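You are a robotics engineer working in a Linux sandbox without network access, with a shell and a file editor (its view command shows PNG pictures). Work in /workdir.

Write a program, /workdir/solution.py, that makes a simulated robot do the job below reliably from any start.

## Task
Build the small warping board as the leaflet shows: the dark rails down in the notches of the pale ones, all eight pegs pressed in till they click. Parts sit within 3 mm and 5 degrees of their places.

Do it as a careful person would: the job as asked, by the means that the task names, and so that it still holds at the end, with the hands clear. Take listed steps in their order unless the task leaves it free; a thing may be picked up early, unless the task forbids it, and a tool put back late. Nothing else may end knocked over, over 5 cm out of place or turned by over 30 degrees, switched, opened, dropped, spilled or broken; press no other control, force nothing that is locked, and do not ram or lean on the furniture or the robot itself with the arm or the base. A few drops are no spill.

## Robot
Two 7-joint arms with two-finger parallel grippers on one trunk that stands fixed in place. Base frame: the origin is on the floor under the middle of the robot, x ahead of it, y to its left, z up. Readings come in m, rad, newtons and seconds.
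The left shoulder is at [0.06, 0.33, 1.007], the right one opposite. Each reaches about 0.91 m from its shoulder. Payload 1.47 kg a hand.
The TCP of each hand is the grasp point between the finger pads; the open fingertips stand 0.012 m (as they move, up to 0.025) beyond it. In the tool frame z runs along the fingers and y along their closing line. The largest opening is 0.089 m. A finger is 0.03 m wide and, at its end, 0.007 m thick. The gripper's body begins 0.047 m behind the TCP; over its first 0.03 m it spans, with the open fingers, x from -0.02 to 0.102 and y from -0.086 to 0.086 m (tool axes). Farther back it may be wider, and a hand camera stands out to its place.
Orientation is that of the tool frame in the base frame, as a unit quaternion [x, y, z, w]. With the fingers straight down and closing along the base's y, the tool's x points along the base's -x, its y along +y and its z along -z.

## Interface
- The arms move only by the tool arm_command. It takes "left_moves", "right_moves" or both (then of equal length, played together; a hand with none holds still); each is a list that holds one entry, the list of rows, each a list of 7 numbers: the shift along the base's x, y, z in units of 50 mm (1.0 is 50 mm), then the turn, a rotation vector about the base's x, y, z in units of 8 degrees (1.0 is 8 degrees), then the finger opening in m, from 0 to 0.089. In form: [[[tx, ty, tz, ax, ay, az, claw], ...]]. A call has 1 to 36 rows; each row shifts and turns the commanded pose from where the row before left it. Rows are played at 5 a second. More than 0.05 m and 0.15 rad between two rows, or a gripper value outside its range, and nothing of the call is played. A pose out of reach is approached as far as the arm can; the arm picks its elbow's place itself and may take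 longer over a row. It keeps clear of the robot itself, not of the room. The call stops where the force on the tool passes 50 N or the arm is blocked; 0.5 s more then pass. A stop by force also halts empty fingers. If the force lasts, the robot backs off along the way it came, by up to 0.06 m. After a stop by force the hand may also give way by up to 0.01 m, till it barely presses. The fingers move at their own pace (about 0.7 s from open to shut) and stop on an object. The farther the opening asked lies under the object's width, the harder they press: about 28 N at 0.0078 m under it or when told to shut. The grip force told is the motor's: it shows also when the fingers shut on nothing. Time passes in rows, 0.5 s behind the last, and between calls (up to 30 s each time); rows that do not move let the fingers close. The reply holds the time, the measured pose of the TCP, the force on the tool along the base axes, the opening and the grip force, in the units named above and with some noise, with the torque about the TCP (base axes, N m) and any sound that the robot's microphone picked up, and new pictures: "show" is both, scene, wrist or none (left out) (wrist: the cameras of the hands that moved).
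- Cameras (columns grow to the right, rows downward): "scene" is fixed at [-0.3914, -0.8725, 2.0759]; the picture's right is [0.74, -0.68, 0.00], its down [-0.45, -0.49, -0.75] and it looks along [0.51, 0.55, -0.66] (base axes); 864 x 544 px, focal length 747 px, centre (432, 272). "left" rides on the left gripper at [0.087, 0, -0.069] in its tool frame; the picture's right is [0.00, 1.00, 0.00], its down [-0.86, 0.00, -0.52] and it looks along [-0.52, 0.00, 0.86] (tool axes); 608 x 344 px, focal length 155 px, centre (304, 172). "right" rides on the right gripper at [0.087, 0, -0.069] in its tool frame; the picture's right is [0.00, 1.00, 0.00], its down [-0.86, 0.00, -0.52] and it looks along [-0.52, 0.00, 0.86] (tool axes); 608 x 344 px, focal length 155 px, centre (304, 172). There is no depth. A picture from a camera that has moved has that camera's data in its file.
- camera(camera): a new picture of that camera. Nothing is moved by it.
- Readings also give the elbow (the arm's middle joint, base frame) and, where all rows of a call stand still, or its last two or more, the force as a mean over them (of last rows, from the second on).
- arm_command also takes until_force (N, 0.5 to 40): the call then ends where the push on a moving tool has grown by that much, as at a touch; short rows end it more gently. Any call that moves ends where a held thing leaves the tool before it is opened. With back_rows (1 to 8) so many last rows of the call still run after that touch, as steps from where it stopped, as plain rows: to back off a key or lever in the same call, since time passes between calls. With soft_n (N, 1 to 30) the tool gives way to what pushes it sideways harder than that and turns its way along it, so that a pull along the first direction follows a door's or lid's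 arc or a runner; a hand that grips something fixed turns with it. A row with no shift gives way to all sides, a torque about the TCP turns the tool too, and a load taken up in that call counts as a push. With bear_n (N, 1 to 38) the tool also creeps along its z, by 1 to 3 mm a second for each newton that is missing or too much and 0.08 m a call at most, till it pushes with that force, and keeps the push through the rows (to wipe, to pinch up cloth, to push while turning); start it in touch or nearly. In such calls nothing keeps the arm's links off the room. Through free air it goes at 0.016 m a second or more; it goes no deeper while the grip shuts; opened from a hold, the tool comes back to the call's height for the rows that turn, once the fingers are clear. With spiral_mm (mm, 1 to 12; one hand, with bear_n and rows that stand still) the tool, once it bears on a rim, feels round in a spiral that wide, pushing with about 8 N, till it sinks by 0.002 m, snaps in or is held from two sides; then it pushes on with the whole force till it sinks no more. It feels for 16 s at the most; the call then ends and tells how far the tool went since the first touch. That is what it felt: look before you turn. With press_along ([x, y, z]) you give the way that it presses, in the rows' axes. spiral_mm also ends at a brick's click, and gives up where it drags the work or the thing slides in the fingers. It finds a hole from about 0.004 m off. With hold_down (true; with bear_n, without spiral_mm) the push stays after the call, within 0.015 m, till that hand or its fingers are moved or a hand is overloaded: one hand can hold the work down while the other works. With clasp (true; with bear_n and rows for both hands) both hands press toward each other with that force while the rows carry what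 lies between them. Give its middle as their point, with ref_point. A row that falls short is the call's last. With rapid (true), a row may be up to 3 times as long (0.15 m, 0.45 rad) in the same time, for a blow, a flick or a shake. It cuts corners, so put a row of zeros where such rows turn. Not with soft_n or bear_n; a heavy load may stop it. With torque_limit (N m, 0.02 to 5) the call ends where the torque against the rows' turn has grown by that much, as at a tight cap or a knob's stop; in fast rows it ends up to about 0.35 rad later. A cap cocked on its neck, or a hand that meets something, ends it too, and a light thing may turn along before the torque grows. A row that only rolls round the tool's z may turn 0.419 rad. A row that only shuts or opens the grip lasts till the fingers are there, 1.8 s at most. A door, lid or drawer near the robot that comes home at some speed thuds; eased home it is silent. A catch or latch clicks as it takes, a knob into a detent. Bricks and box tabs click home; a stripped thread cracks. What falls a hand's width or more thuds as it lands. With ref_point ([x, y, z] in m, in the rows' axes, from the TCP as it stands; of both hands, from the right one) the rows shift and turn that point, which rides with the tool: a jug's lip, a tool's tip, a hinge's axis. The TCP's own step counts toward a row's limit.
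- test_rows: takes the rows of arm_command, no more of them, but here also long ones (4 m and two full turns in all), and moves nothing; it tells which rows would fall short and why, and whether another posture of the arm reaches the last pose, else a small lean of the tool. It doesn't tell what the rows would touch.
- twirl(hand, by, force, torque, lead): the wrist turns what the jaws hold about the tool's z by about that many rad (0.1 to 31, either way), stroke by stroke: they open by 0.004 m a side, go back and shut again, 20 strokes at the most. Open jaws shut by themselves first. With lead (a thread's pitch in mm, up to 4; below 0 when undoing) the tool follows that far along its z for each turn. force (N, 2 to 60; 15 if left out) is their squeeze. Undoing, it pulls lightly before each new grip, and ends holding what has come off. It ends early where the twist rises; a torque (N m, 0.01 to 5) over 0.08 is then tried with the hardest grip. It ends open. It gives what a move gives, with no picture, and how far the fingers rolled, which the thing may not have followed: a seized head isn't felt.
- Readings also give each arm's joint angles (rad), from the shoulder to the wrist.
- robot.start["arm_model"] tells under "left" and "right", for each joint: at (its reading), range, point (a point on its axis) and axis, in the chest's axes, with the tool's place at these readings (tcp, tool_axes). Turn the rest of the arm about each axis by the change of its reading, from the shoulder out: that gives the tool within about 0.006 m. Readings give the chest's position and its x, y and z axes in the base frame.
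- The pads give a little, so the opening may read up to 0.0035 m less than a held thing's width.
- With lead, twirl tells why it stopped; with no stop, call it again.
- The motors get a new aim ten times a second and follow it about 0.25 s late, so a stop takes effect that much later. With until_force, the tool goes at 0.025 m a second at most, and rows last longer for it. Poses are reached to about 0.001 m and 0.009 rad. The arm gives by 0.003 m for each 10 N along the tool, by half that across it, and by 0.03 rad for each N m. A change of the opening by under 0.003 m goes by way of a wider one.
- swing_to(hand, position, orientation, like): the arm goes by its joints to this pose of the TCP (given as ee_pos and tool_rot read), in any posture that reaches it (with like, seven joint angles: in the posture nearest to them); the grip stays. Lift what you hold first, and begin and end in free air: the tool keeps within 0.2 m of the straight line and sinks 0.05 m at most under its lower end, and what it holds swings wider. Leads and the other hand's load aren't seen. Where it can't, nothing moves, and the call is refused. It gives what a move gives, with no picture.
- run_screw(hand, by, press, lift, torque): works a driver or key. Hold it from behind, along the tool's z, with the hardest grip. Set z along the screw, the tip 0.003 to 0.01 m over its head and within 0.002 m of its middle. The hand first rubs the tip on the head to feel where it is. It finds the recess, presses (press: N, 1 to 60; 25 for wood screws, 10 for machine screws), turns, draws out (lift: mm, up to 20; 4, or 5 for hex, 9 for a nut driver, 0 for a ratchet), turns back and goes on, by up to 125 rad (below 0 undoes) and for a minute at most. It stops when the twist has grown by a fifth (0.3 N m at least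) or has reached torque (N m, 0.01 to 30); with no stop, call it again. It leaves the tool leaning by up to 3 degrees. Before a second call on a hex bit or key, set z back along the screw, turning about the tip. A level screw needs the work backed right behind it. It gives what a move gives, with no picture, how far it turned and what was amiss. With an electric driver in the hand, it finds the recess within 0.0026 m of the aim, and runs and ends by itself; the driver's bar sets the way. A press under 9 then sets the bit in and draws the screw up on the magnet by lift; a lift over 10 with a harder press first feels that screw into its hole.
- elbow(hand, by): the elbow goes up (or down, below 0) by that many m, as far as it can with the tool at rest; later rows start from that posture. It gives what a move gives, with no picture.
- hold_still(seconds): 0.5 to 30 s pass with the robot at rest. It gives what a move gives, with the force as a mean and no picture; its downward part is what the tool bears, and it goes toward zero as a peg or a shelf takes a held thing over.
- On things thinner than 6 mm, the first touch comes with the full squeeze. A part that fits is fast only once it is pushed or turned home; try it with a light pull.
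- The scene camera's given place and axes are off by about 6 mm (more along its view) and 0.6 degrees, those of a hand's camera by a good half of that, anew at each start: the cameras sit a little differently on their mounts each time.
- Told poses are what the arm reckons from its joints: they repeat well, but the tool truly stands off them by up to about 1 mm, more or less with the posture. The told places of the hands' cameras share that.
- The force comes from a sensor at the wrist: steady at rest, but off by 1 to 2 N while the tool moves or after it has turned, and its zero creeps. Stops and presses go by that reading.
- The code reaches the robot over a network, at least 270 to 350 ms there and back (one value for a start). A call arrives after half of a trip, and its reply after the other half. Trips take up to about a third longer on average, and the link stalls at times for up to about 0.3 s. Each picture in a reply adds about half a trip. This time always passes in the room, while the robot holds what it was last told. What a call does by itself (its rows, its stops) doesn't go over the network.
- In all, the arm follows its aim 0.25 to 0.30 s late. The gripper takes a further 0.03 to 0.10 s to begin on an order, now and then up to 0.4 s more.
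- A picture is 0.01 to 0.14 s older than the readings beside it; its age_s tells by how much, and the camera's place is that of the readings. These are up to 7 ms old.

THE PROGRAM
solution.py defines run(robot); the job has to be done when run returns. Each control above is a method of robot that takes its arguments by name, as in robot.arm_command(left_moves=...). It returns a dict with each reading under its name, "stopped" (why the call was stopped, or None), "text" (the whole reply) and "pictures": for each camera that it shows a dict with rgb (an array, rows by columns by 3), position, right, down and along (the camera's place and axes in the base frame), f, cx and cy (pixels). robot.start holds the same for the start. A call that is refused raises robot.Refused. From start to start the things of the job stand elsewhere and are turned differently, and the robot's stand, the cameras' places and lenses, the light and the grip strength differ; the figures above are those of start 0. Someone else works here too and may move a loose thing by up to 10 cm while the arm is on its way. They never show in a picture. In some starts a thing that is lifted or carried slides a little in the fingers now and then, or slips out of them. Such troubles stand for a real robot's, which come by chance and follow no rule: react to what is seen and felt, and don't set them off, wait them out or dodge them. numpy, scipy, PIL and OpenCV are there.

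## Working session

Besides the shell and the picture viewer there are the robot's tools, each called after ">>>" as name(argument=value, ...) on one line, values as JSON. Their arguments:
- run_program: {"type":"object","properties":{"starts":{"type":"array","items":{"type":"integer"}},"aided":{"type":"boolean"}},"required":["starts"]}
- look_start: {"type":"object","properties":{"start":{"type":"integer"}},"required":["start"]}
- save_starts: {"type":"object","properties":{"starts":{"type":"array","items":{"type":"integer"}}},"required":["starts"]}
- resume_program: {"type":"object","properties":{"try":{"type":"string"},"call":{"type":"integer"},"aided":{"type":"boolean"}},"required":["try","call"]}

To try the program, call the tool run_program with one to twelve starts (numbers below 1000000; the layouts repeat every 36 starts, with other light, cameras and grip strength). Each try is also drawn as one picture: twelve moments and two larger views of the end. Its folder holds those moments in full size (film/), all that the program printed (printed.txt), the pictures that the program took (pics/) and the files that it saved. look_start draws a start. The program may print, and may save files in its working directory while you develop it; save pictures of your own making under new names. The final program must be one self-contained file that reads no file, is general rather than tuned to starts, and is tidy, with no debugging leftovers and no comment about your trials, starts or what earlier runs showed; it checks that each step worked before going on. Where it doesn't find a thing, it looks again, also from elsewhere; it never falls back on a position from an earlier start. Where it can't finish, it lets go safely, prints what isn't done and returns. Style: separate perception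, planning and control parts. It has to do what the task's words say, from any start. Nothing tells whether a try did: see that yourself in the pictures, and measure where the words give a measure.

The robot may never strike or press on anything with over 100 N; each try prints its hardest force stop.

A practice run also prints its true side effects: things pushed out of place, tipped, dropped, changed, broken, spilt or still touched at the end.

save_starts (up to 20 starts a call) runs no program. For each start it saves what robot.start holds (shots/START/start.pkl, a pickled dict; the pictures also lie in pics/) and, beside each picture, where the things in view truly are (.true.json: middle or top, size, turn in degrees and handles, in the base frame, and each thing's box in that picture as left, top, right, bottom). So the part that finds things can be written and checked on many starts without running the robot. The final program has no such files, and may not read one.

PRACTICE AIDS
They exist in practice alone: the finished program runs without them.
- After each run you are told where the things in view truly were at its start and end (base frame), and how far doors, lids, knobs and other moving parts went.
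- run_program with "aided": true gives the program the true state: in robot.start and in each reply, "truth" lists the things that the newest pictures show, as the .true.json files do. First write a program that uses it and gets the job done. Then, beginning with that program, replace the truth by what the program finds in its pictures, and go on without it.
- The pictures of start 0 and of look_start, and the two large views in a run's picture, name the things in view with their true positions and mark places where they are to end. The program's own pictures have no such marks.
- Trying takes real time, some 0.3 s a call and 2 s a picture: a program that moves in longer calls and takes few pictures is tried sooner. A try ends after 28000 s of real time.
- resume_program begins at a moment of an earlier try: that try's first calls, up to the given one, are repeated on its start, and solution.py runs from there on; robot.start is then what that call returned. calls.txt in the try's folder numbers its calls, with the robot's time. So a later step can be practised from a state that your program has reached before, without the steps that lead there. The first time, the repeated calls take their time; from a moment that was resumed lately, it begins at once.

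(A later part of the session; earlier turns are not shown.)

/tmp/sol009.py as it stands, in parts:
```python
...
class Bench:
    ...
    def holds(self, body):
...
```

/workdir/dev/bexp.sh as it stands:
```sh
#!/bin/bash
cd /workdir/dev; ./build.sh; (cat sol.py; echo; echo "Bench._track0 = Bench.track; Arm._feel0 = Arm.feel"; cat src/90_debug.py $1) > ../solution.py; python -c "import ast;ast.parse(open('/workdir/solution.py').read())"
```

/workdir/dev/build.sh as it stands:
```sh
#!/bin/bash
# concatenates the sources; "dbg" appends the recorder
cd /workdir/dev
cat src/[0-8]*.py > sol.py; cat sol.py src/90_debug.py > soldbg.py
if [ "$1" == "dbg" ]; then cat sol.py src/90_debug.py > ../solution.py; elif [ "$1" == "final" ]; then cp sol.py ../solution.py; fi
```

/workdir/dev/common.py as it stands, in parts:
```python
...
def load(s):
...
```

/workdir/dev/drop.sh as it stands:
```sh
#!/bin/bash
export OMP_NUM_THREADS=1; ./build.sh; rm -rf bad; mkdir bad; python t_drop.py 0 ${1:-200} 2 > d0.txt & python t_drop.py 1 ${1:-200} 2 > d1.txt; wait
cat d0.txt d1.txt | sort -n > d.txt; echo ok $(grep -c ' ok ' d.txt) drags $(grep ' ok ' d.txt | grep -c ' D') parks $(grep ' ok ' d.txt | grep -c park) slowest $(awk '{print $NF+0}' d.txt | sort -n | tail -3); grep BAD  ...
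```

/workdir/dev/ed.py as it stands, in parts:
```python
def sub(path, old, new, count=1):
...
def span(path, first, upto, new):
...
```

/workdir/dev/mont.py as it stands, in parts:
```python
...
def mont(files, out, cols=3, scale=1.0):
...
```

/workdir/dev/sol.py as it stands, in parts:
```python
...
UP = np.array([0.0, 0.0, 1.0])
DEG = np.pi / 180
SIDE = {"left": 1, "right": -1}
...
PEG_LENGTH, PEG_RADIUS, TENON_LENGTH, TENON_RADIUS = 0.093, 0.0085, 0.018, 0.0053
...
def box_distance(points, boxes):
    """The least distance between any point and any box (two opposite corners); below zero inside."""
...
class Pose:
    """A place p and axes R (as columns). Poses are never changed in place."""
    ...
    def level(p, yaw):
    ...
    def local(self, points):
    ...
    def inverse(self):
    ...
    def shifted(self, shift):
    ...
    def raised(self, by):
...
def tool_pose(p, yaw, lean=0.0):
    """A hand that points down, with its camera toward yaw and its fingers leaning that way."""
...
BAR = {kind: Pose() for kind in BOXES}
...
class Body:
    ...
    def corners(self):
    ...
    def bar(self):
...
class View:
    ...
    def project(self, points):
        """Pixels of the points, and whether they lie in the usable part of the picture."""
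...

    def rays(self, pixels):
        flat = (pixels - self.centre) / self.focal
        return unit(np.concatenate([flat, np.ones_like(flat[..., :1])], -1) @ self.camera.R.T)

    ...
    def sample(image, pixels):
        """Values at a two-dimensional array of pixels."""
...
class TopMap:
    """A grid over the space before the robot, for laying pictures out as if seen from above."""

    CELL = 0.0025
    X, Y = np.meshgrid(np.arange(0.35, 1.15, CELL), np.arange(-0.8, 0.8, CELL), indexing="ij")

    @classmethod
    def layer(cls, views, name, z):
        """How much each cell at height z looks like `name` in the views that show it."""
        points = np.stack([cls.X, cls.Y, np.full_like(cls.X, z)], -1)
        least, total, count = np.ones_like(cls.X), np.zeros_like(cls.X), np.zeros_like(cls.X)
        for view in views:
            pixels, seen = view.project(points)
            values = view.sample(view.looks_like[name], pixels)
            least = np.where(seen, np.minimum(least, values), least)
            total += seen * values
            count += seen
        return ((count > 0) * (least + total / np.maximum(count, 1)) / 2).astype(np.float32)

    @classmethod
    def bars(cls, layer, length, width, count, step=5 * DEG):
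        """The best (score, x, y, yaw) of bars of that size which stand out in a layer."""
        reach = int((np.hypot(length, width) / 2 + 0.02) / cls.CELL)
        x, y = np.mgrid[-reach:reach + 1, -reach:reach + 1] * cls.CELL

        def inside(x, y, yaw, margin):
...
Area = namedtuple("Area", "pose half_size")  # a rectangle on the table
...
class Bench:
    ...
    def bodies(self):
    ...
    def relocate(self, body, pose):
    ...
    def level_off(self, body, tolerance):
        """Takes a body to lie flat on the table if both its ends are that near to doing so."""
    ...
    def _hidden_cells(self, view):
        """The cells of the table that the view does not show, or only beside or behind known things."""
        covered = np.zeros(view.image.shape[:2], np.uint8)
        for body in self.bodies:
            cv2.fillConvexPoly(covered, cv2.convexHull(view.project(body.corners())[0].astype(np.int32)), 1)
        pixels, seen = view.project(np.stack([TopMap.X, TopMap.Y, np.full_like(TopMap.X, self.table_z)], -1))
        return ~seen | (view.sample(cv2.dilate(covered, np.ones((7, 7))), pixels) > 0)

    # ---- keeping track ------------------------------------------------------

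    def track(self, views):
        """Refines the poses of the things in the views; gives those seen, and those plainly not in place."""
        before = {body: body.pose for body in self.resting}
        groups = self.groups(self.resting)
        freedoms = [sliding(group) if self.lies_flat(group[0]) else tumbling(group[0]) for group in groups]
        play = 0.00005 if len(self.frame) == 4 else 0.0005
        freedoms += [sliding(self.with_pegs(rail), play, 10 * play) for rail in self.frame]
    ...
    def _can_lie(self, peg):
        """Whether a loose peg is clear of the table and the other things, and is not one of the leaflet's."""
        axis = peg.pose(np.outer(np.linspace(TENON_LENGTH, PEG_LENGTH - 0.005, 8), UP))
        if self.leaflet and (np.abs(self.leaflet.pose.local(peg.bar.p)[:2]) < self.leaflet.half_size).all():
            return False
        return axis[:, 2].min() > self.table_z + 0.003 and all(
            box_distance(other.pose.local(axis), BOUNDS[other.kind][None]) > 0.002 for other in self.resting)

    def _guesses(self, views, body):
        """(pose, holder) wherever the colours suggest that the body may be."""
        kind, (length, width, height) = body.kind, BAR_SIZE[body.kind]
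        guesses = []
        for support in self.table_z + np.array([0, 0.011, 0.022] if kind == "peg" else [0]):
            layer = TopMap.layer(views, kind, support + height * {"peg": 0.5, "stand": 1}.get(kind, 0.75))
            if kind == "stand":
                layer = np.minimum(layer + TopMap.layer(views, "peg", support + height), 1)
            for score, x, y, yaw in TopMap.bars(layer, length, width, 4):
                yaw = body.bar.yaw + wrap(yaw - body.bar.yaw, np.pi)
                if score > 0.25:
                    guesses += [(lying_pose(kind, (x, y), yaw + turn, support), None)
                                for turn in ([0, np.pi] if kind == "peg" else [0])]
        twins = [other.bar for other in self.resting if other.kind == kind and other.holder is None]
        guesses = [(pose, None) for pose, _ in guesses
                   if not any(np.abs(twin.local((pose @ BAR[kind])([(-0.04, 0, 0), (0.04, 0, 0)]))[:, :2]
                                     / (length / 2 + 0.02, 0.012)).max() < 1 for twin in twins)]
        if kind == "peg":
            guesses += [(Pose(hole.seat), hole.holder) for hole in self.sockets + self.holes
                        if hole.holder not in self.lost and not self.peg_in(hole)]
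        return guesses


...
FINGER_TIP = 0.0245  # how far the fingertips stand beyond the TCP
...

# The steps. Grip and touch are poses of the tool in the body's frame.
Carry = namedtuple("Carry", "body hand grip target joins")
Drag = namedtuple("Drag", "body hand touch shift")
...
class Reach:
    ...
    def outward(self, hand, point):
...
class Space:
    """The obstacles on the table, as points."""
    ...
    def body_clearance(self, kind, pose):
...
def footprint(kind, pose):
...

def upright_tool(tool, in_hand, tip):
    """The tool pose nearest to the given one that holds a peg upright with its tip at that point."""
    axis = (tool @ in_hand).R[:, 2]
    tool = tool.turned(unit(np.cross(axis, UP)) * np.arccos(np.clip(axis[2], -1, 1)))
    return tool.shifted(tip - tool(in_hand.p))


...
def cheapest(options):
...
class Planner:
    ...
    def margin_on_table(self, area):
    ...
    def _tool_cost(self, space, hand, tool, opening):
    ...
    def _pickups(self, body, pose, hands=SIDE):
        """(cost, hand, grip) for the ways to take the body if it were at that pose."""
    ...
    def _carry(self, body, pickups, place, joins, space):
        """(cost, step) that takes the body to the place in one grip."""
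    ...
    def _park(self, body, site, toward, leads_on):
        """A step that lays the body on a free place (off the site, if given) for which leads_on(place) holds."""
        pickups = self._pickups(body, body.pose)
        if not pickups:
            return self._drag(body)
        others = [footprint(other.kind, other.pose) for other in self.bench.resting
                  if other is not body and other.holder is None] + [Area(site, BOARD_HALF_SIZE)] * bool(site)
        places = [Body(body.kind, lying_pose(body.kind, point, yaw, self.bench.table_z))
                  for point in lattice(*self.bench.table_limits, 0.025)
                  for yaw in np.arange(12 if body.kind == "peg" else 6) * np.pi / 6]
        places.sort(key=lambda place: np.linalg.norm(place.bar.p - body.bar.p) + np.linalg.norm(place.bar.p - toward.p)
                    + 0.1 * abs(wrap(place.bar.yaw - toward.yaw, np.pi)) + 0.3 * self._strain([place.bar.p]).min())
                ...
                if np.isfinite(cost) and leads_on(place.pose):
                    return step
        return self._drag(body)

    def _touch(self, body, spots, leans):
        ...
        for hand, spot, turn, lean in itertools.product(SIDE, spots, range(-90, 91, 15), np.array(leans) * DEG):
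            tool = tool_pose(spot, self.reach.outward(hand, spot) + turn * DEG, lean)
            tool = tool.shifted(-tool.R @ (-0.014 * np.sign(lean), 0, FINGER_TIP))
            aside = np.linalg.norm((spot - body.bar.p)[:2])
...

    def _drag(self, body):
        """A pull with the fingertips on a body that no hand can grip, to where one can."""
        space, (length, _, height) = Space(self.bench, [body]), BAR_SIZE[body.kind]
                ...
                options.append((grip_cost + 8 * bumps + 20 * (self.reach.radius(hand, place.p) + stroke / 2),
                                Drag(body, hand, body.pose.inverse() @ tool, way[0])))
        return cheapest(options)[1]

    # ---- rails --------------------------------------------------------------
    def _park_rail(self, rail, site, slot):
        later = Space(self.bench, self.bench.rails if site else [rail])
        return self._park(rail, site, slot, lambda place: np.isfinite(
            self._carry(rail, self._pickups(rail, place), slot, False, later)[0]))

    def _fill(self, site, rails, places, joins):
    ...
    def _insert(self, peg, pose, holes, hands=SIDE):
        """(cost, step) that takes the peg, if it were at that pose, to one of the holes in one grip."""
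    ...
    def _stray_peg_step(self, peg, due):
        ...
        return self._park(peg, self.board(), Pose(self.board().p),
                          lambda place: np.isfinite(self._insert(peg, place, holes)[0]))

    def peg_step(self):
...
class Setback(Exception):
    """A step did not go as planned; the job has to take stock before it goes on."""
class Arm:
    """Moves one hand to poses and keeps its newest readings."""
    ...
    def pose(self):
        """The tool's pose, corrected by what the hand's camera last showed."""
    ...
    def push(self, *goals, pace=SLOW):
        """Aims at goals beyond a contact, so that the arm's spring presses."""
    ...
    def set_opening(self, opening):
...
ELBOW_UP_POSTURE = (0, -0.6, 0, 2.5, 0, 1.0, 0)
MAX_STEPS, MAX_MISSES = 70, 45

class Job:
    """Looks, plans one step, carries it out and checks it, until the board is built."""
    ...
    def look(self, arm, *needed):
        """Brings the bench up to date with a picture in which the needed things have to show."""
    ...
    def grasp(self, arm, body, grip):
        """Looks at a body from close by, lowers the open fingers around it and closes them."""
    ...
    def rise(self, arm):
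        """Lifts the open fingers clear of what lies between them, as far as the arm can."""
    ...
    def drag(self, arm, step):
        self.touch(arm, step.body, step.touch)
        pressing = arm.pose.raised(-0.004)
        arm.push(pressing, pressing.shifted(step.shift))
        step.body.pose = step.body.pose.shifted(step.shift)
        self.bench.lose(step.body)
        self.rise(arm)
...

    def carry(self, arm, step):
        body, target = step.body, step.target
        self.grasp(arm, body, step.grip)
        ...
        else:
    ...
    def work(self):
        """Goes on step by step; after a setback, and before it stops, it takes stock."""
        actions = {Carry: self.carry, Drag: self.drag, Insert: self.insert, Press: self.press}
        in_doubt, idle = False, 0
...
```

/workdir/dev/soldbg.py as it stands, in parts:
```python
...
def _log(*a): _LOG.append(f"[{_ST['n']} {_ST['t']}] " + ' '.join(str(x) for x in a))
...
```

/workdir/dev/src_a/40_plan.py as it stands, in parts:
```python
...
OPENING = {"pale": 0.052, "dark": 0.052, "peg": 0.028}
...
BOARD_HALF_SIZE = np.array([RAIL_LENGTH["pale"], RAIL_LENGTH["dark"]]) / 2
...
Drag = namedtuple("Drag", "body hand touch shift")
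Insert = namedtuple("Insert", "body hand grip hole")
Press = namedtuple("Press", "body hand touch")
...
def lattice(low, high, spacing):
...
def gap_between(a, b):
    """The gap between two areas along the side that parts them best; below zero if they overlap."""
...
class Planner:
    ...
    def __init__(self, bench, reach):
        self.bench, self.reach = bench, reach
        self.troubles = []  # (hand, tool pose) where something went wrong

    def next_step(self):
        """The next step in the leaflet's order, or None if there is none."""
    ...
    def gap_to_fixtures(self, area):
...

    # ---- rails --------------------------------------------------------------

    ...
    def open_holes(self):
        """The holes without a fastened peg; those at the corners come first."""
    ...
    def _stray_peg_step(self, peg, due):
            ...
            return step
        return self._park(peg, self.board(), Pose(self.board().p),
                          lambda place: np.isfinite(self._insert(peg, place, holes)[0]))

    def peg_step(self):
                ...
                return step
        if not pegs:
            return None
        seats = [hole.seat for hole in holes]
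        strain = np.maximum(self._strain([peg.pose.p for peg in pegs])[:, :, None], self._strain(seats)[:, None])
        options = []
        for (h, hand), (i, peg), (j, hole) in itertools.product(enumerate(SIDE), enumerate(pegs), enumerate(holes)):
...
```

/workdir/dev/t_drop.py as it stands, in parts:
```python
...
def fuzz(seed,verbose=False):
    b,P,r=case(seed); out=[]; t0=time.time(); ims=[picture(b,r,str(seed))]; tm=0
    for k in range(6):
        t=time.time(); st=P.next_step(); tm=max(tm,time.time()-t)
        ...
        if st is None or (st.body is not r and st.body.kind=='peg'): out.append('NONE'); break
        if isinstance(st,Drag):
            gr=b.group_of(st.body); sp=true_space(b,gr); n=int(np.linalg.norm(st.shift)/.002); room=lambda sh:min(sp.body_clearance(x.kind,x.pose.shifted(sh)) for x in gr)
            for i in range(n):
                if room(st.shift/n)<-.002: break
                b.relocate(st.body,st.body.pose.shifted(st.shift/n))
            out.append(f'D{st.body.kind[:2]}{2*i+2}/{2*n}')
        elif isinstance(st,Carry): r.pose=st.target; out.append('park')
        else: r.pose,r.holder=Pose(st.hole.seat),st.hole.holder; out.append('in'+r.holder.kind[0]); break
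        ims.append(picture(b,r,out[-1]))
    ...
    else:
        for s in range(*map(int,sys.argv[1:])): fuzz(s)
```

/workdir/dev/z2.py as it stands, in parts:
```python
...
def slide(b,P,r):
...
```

View /workdir/dev/a.png

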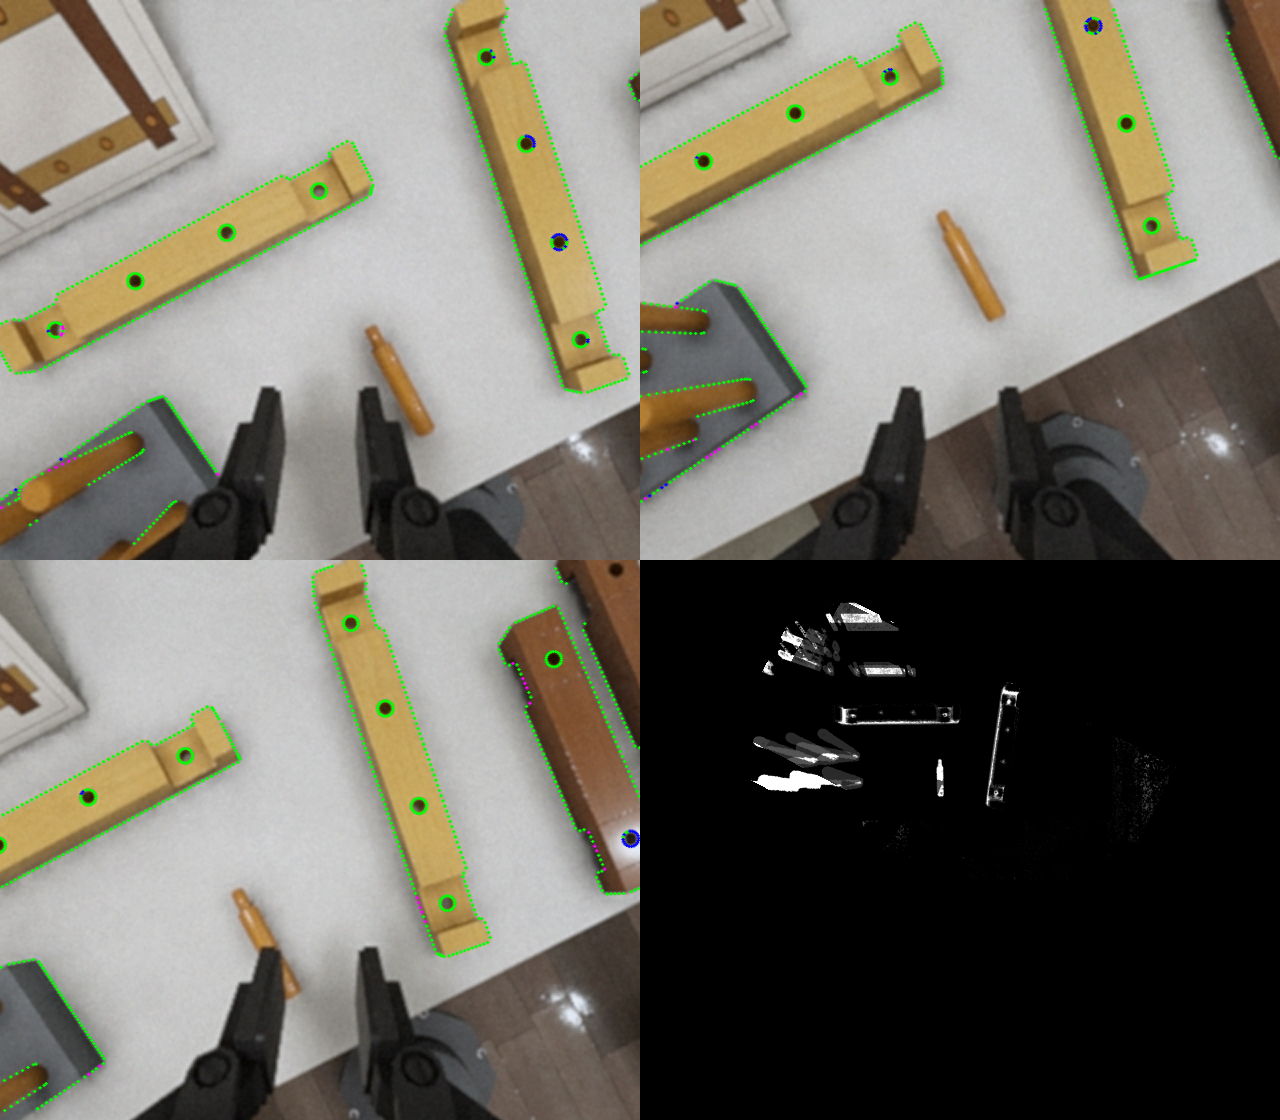

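```bash
cd /workdir/dev; export OMP_NUM_THREADS=1; python - <<'E'
from ed import *
# ---- perception
sub('V','''    def rays(self, pixels):
''','''    def silhouettes(self, bodies):
        """A mask of the pixels on and beside the bodies."""
        mask = np.zeros(self.image.shape[:2], np.uint8)
        for body in bodies:
            cv2.fillConvexPoly(mask, cv2.convexHull(self.project(body.corners())[0].astype(np.int32)), 1)
        return cv2.dilate(mask, np.ones((7, 7)))

    def rays(self, pixels):
''')
span('V','''    @classmethod
    def layer(cls''','''            values = view.sample(view.looks_like[name]''','''    @classmethod
    def points(cls, z):
        return np.stack([cls.X, cls.Y, np.full_like(cls.X, z)], -1)

    @classmethod
    def layer(cls, views, name, z, known=()):
        """How much each cell at height z looks like `name` where neither fingers nor known bodies hide it."""
        least, total, count = np.ones_like(cls.X), np.zeros_like(cls.X), np.zeros_like(cls.X)
        for view in views:
            pixels, seen = view.project(cls.points(z))
            seen &= view.sample(view.looks_like["black"] + view.silhouettes(known), pixels) < 0.5
''')
span('B','''        covered = np.zeros(view.image.shape[:2], np.uint8)
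''','''    # ---- keeping track''','''        pixels, seen = view.project(TopMap.points(self.table_z))
        return ~seen | (view.sample(view.silhouettes(self.bodies), pixels) > 0)

    def _on_print(self, points):
        """Whether the points lie where the leaflet's drawings of the parts show."""
        if not self.leaflet:
            return np.zeros(points.shape[:-1], bool)
        (depth, width), local = self.leaflet.half_size, self.leaflet.pose.local(points)
        return (local[..., 0] > 0.03 - depth) & (np.abs(local[..., 1]) < width)

''')
span('B','''        if self.leaflet and (np.abs(self.leaflet.pose.local(peg.bar.p)''','''            box_distance(other.pose.local(axis)''','''        return axis[:, 2].min() > self.table_z + 0.003 and not self._on_print(peg.bar.p) and all(
''')
span('B','''        guesses = []
        for support''','''                yaw = body.bar.yaw + wrap''','''        guesses, standing = [], [peg for peg in self.resting if peg.kind == kind and peg.holder]
        for support in self.table_z + np.array([0, 0.011, 0.022] if kind == "peg" else [0]):
            layer = TopMap.layer(views, kind, support + height * {"peg": 0.5, "stand": 1}.get(kind, 0.75), standing)
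            if kind == "stand":
                layer = np.minimum(layer + TopMap.layer(views, "peg", support + height), 1)
            if kind == "peg":
                layer[self._on_print(TopMap.points(support))] = 0
            for score, x, y, yaw in TopMap.bars(layer, length, width, 4):
''')
# ---- planning
sub('P','''# The steps. Grip and touch are poses of the tool in the body's frame.
''','''NUDGE = 0.012  # how far one stroke of the fingertips rolls a peg
NUDGES = np.array([(0, 1, 0), (1, 0, 0), (3, 0, 0), (7, 0, 0)])  # in that unit, along and across the peg

# The steps. Grip and touch are poses of the tool in the body's frame; a shift goes up or down first.
''')
sub('P','''def upright_tool(''','''def fingertip_tool(spot, yaw, lean):
    """The tool whose shut fingers have their lowest edge on the spot."""
    tool = tool_pose(spot, yaw, lean)
    return tool.shifted(-tool.R @ (-0.014 * np.sign(lean), 0, FINGER_TIP))


def upright_tool(''')
span('P','''            tool = tool_pose(spot, self.reach.outward(hand, spot) + turn * DEG, lean)
''','''            aside =''','''            tool = fingertip_tool(spot, self.reach.outward(hand, spot) + turn * DEG, lean)
''')
sub('P','''        pickups = self._pickups(body, body.pose)
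        if not pickups:
            return self._drag(body)
''','''        pickups = self._pickups(body, body.pose)
        if not pickups:
            return None
''')
sub('P','''                    return step
        return self._drag(body)
''','''                    return step
        return None
''')
sub('P','''        return self._park(rail, site, slot, lambda place: np.isfinite(
            self._carry(rail, self._pickups(rail, place), slot, False, later)[0]))
''','''        return self._park(rail, site, slot, lambda place: np.isfinite(
            self._carry(rail, self._pickups(rail, place), slot, False, later)[0])) or self._drag(rail)
''')
sub('P','''lambda place: np.isfinite(self._insert(peg, place, holes)[0]))
''','''lambda place: np.isfinite(self._insert(peg, place, holes)[0])) or self._nudge(peg)
''')
sub('P','"""A pull with the fingertips on a body that no hand can grip, to where one can."""','"""A pull with the fingertips on a rail that no hand can grip, to where one can."""')
sub('P','''Drag(body, hand, body.pose.inverse() @ tool, way[0])))
        return cheapest(options)[1]
''','''Drag(body, hand, body.pose.inverse() @ tool, way[0] - 0.004 * UP)))
        return cheapest(options)[1]

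    def _strokes(self, space, peg, pose, move):
        """(cost, step) for the strokes that would move a peg at that pose along or across its axis.

        Fingertips slide along a peg, so they push it by its end; across its axis it rolls under them.
        """
        bar, (along, across, _) = pose @ BAR["peg"], np.sign(move)
        if along:
            spots = [(-along * (PEG_LENGTH / 2 + 0.012), 0, -PEG_RADIUS)]
            turns, shift = (90, 270, 75, 105, 255, 285), bar.R @ (NUDGE * move + (0.005 * along, 0, 0.003))
        else:
            spots = [(x, across * y, PEG_RADIUS) for y in (-0.005, 0, 0.003) for x in (-0.01, 0.018, -0.038)]
            turns, shift = range(0, 360, 30), bar.R @ (0, 2.5 * NUDGE * across, -0.004)
        for (rank, spot), turn, lean, hand in itertools.product(enumerate(spots), turns, (0, 25, 45), SIDE):
            tool, cost = fingertip_tool(bar(spot), bar.yaw + turn * DEG, lean * DEG), 0
            for share in np.linspace(0, 1, 4):
                if np.isfinite(cost):
                    cost = max(cost, self._tool_cost(space, hand, tool.shifted(share * shift), 0))
            if np.isfinite(cost):
                yield cost + 0.3 * rank + lean * DEG, Drag(peg, hand, pose.inverse() @ tool, shift)

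    def _nudge(self, peg):
        """The first of the fewest strokes that bring a lying peg to where a hand can grip it."""
        space = Space(self.bench, [peg])

        def pose_at(cell):
            return peg.pose.shifted(Pose.level((0, 0, 0), peg.bar.yaw)(NUDGE * cell))

        def room(cell):
            return (self.margin_on_table(footprint("peg", pose_at(cell))) - 0.02,
                    space.body_clearance("peg", pose_at(cell)) - 0.004)

        start = np.zeros(3, int)
        needed = np.minimum(room(start), 0) - 0.002
        queue, visited = [(start, None)], {tuple(start)}
        for cell, first in itertools.islice(queue, 200):
            for move in np.vstack([NUDGES, -NUDGES]):
                way = np.linspace(cell + move, cell, np.abs(move).sum(), endpoint=False)
                if (tuple(cell + move) not in visited and all((room(place) > needed).all() for place in way)
                        and any(self._strokes(space, peg, pose_at(cell), move))):
                    step = first or cheapest(self._strokes(space, peg, peg.pose, move))[1]
                    if self._pickups(peg, pose_at(cell + move)):
                        return step
                    visited.add(tuple(cell + move))
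                    queue.append((cell + move, step))
        return None
''')
sub('J','''        pressing = arm.pose.raised(-0.004)
        arm.push(pressing, pressing.shifted(step.shift))
        step.body.pose = step.body.pose.shifted(step.shift)
''','''        arm.push(arm.pose.raised(step.shift[2]), arm.pose.shifted(step.shift))
        step.body.pose = step.body.pose.shifted(step.shift * (1, 1, 0))
''')
s=open('t_drop.py').read()
s=s.replace("for k in range(6):","for k in range(16):").replace("""        if isinstance(st,Drag):
""","""        if isinstance(st,Drag):
            h=st.shift*(1,1,0); L=np.linalg.norm(h); roll=st.shift[2]<0; st=st._replace(shift=h/L*(np.random.uniform(.009,.017) if roll else L-.005))
""").replace("out.append(f'D{st.body.kind[:2]}{2*i+2}/{2*n}')","out.append(f'D{\"r\" if roll else \"a\"}'+(f'{2*i+2}/{2*n}' if i+1<n else ''))")
open('t_drop.py','w').write(s)
E
time ./drop.sh 300;  grep " ok " d.txt | grep " D" | awk '{n=gsub(/ D/,""); print n}' | sort -n | uniq -c
```

```text
ok 256 drags 87 parks 184 slowest 6 6 17
12 BAD Dr Da NONE 2s
26 BAD NONE 0s
39 BAD NONE 0s
62 BAD NONE 17s
71 BAD NONE 0s
74 BAD NONE 2s
86 BAD NONE 2s
92 BAD NONE 0s
93 BAD NONE 1s
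106 BAD NONE 3s
109 BAD NONE 6s
130 BAD Dr Da NONE 3s
131 BAD Dr Dr Dr NONE 3s
139 BAD NONE 0s
140 BAD NONE 0s
145 BAD NONE 2s
146 BAD NONE 1s
149 BAD NONE 1s
151 BAD NONE 0s
155 BAD NONE 0s
156 BAD NONE 1s
161 BAD NONE 1s
162 BAD NONE 2s
166 BAD NONE 1s
175 BAD NONE 0s
177 BAD NONE 4s
189 BAD Dr NONE 3s
197 BAD Dr NONE 0s
216 BAD NONE 0s
222 BAD NONE 1s
227 BAD NONE 1s
238 BAD NONE 2s
239 BAD NONE 1s
242 BAD NONE 6s
245 BAD NONE 0s
252 BAD NONE 1s
261 BAD NONE 1s
262 BAD NONE 0s
272 BAD NONE 1s
273 BAD NONE 1s
274 BAD NONE 1s
280 BAD Dr NONE 3s
288 BAD NONE 1s
298 BAD NONE 1s
     56 1
     21 2
      4 3
      4 4
      2 5
real	5m10.969s
user	10m10.186s
sys	0m0.406s
```

```bash
cd /workdir/dev; python mont.py a.png 6 0.55 bad/*.png
```

```text
(no output)
```

View /workdir/dev/a.png

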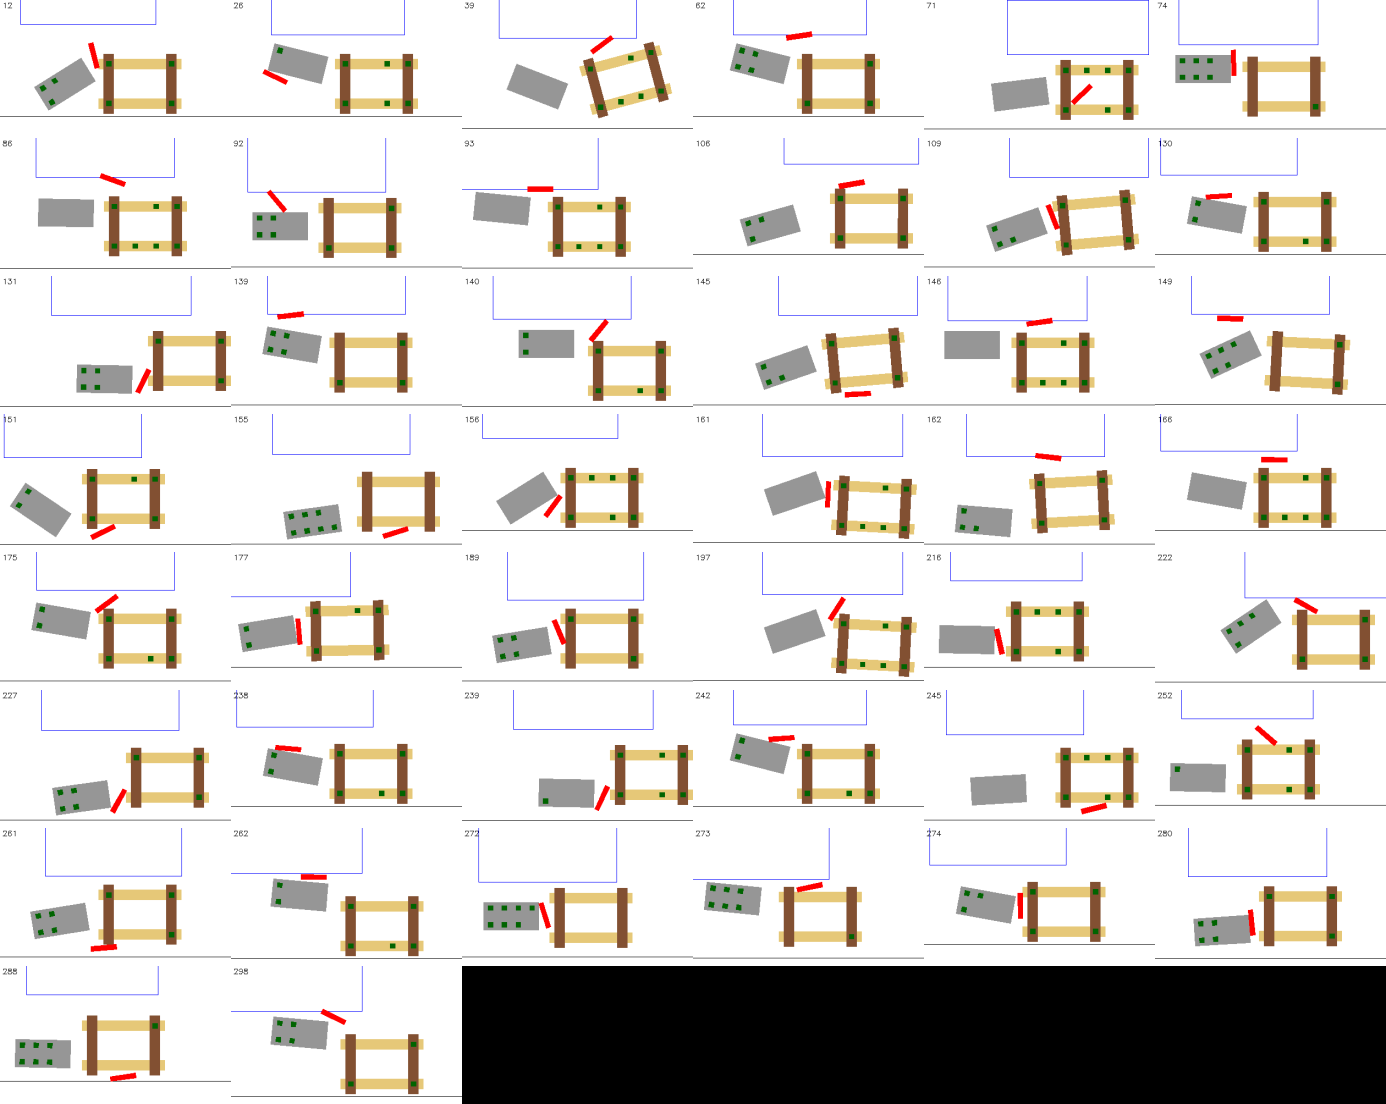

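```bash
cd /workdir/dev; export OMP_NUM_THREADS=1; python - <<'E'
from ed import *
sub('P','''Insert = namedtuple(''','''Slide = namedtuple("Slide", "body hand grip shift")
Insert = namedtuple(''')
sub('P','''        self.troubles = []  # (hand, tool pose) where something went wrong
''','''        self.troubles = []  # (hand, tool pose) where something went wrong
        self.home = None  # where the board lay before it was slid aside
''')
sub('P','''        return self._park(peg, self.board(), Pose(self.board().p),
                          lambda place: np.isfinite(self._insert(peg, place, holes)[0])) or self._nudge(peg)
''','''        return self._park(peg, self.board(), Pose(self.board().p),
                          lambda place: np.isfinite(self._insert(peg, place, holes)[0])) or self._free(peg)
''')
s=open('src/40_plan.py').read()
a=s.index('    def _strokes('); b=s.index('    # ---- rails ----')
block=s[a:b]; s=s[:a]+s[b:]
s=s.rstrip('\n')+'''

    # ---- freeing a peg that has rolled where no hand can grip it -------------

'''+block+'''    def _slide(self, shifts, helps):
        """A step that slides the whole board by the first of the shifts after which helps() holds."""
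        bench, board, pose = self.bench, self.board(), self.bench.frame[0].pose
        strays = [footprint("peg", peg.pose) for peg in bench.resting if peg.kind == "peg" and not peg.holder]
        grips = [(rail, *pickup) for rail in bench.frame for pickup in self._pickups(rail, rail.pose)]

        def room(shift):
            area = Area(board.shifted(shift), BOARD_HALF_SIZE)
            return [self.margin_on_table(area), self.gap_to_fixtures(area)] + [
                gap_between(footprint(rail.kind, rail.pose.shifted(shift)), stray)
                for rail in bench.frame for stray in strays]

        needed = np.minimum(room(np.zeros(3)), 0.008) - 0.002
        for shift in shifts:
            if all((room(share * shift) > needed).all() for share in np.linspace(1, 0, 15)):
                bench.relocate(bench.frame[0], pose.shifted(shift))
                cost, step = cheapest(
                    (cost + self._tool_cost(Space(bench, [rail]), hand, rail.pose @ grip, OPENING[rail.kind]),
                     Slide(rail, hand, grip, shift)) for rail, cost, hand, grip in (grips if helps() else ()))
                bench.relocate(bench.frame[0], pose)
                if np.isfinite(cost):
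                    return step
        return None

    def _free(self, peg):
        """A stroke that moves the peg or, failing that, a slide that takes the board out of the way."""
        self.home = self.home or self.board()
        near = sorted(lattice((-0.06, -0.24, 0), (0.06, 0.12, 0), 0.0151), key=np.linalg.norm)[1:]
        far = sorted(lattice((-0.015, -0.24, 0), (0.015, -0.06, 0), 0.061), key=np.linalg.norm)
        return (self._nudge(peg) or self._slide(near, lambda: cheapest(self._pickups(peg, peg.pose))[0] < 5)
                or self._slide(far, lambda: self._nudge(peg)))

    def _slide_home(self):
        """A slide that takes the board back if it lies well aside."""
        shift = (self.home or self.board()).p - self.board().p
        return self._slide([share * shift for share in (1, 0.8, 0.6) if np.linalg.norm(shift) > 0.025], lambda: True)


'''
open('src/40_plan.py','w').write(s)
sub('P','''        if not pegs:
            return None
''','''        if not pegs:
            return None
        if step := self._slide_home():
            return step
''')
sub('J','''    def carry(self, arm, step):
''','''    def slide(self, arm, step):
        """Holds the board by one rail and slides it along the table."""
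        self.grasp(arm, step.body, step.grip)
        load, self.bench.load = self.bench.load, None
        arm.push(arm.pose.shifted(step.shift))
        self.bench.relocate(step.body, arm.pose @ load.pose)
        self.bench.level_off(self.bench.frame[0], np.inf)
        arm.set_opening(OPENING[step.body.kind])
        self.rise(arm)
        self.look(arm, step.body)

    def carry(self, arm, step):
''')
sub('J','Drag: self.drag, Insert','Drag: self.drag, Slide: self.slide, Insert')
sub('J','MAX_STEPS, MAX_MISSES = 70, 45','MAX_STEPS, MAX_MISSES = 90, 45')
s=open('t_drop.py').read()
s=s.replace("        elif isinstance(st,Carry)","        elif isinstance(st,Slide): b.relocate(st.body,st.body.pose.shifted(st.shift)); out.append(f'S{st.shift[0]*1000:.0f},{st.shift[1]*1000:.0f}')\n        elif isinstance(st,Carry)")
s=s.replace("out.append('in'+r.holder.kind[0]); break","""out.append('in'+r.holder.kind[0]); b.fastened+=[r]*(r.holder is not b.stand); out.append(type(P.next_step()).__name__ if P.open_holes() else 'end'); break""")
s=s.replace("    else:\n        for s in range","    elif sys.argv[1]=='l':\n        for s in sys.argv[2:]: fuzz(int(s))\n    else:\n        for s in range")
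open('t_drop.py','w').write(s)
E
grep BAD d.txt | cut -d' ' -f1 > bad.txt; cat > drop2.sh <<'E'
#!/bin/bash
export OMP_NUM_THREADS=1; ./build.sh; rm -rf bad; mkdir bad; python t_drop.py l $(sed -n 1~2p bad.txt) > d0.txt & python t_drop.py l $(sed -n 2~2p bad.txt) > d1.txt; wait
cat d0.txt d1.txt | sort -n; python mont.py a.png 5 0.64 bad/*.png
E
chmod +x drop2.sh; time ./drop2.sh
```

```text
12 ok Dr S15,-60 park inp Slide 6s
26 BAD NONE 3s
39 ok S-15,-15 ins Insert 1s
62 ok S15,-60 Dr Dr Dr Dr Dr park ind Slide 16s
71 ok S-15,0 park ins Insert 1s
74 ok S-15,-60 Dr Dr ind Slide 5s
86 ok S-15,-60 Dr Dr Dr Dr Dr park ins Slide 4s
92 BAD NONE 3s
93 BAD NONE 27s
106 ok S-15,-120 Dr Dr park inp Slide 4s
109 ok S0,-15 park inp Insert 6s
130 BAD Dr NONE 9s
131 ok Dr S-15,0 park ind Insert 3s
139 BAD NONE 12s
140 ok S-15,-15 park inp Insert 1s
145 ok S15,0 park inp Insert 2s
146 ok S-15,-60 Dr Dr Da ins Slide 2s
149 BAD NONE 10s
151 ok S15,0 park inp Insert 2s
155 ok S15,0 ind Insert 0s
156 ok S15,-60 Dr park inp end 4s
161 BAD NONE 7s
162 ok S-15,-60 Dr Dr Da Da Dr inp Slide 4s
166 BAD NONE 6s
175 ok S-30,0 park inp Slide 1s
177 ok S-15,-60 Dr Dr park inp Slide 5s
189 ok Dr Da Da Da Da park ind Insert 2s
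197 BAD Dr NONE 4s
216 ok S-15,-60 Dr inp end 4s
222 ok S-30,0 park ind Slide 2s
227 ok S0,-15 park ind Insert 2s
238 BAD NONE 16s
239 ok S0,-15 park inp Insert 2s
242 ok S15,-60 Dr Da Dr Dr Dr park inp Slide 11s
245 BAD NONE 3s
252 BAD NONE 2s
261 ok S15,-15 park ind Insert 2s
262 BAD NONE 1s
272 ok S-15,-60 Dr park ind Slide 4s
273 ok S-15,0 park ind Insert 1s
274 ok S15,-60 Dr park inp Slide 4s
280 ok Dr S-15,-60 Da park ind Slide 6s
288 ok S15,0 ind Insert 1s
298 BAD NONE 4s
real	2m48.876s
user	5m6.865s
sys	0m0.293s
```

```bash
cd /workdir/dev; export OMP_NUM_THREADS=1; python z1.py | head -2; cat > exp5.py <<'E'

_CAP = 2500
_g0 = Job.gauge; _p0 = Arm._play
def _gauge(self, arm, hole, seated):
    g = _ST.setdefault('g', np.random.default_rng(int(abs(self.bench.rails[0].pose.p[0]) * 1e7)))
    todo = _ST.setdefault('todo', set(g.choice(8, 3, replace=False).tolist()))
    if len(self.bench.fastened) in todo: todo.remove(len(self.bench.fastened)); _ST['drop'] = True
    return _g0(self, arm, hole, seated)
def _play(self, rows, *a, **k):
    if _ST.pop('drop', False):
        n = int(_ST['g'].integers(1, len(rows))); _log('DROP at', n, len(rows)); self.held_width = None; self.opening = .03
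        _p0(self, rows[:n] + [r[:6] + [.03] for r in rows[n:n + 2]]); self._aim = self.told; _ST['sb'] = 0
        raise Setback('dropped')
    return _p0(self, rows, *a, **k)
Job.gauge = _gauge; Arm._play = _play
E
./bexp.sh exp5.py; cat > dr.sh <<'E'
#!/bin/bash
# one line for each drop: the steps until the peg is in
for f in /workdir/runs/$1/log.txt; do python3 - $f <<'P'
import sys,re
f=sys.argv[1]; out=f.split('/')[-2]+' '+open(f.replace('log.txt','printed.txt')).read().strip().split('\n')[-1][:12]; on=False
for l in open(f):
    w=l.split()
    if len(w)<3: continue
    if w[2]=='DROP' or 'slipped out' in l: on=True; out+='\n   '+w[0][1:]+('' if w[2]=='DROP' else ' slip')
    elif w[2]=='SETBACK' and 'dropped' not in l: out+=f" [{w[0][1:]}:{' '.join(w[3:])[:45]}]"
    elif w[2]=='STOPPED' and 'left the tool' not in l or 'leant' in l or 'Error' in l: out+=f" !{w[0][1:]}"
    elif on and w[2]=='search': out+=' ?' if w[4]=='False' else ''
    elif on and w[2]=='next_step':
        k=w[4].split('(')[0]; out+=' '+k+(w[0][1:] if k in('Drag','Slide','None') else ''); on=k!='Press'
print(out)
P
done
E
chmod +x dr.sh
```

```text
[[ 497.5 -352.5]
 [ 847.5  529.9]] Area([882.5 303.7 740. ]y0.0 [100.  248.7])
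```

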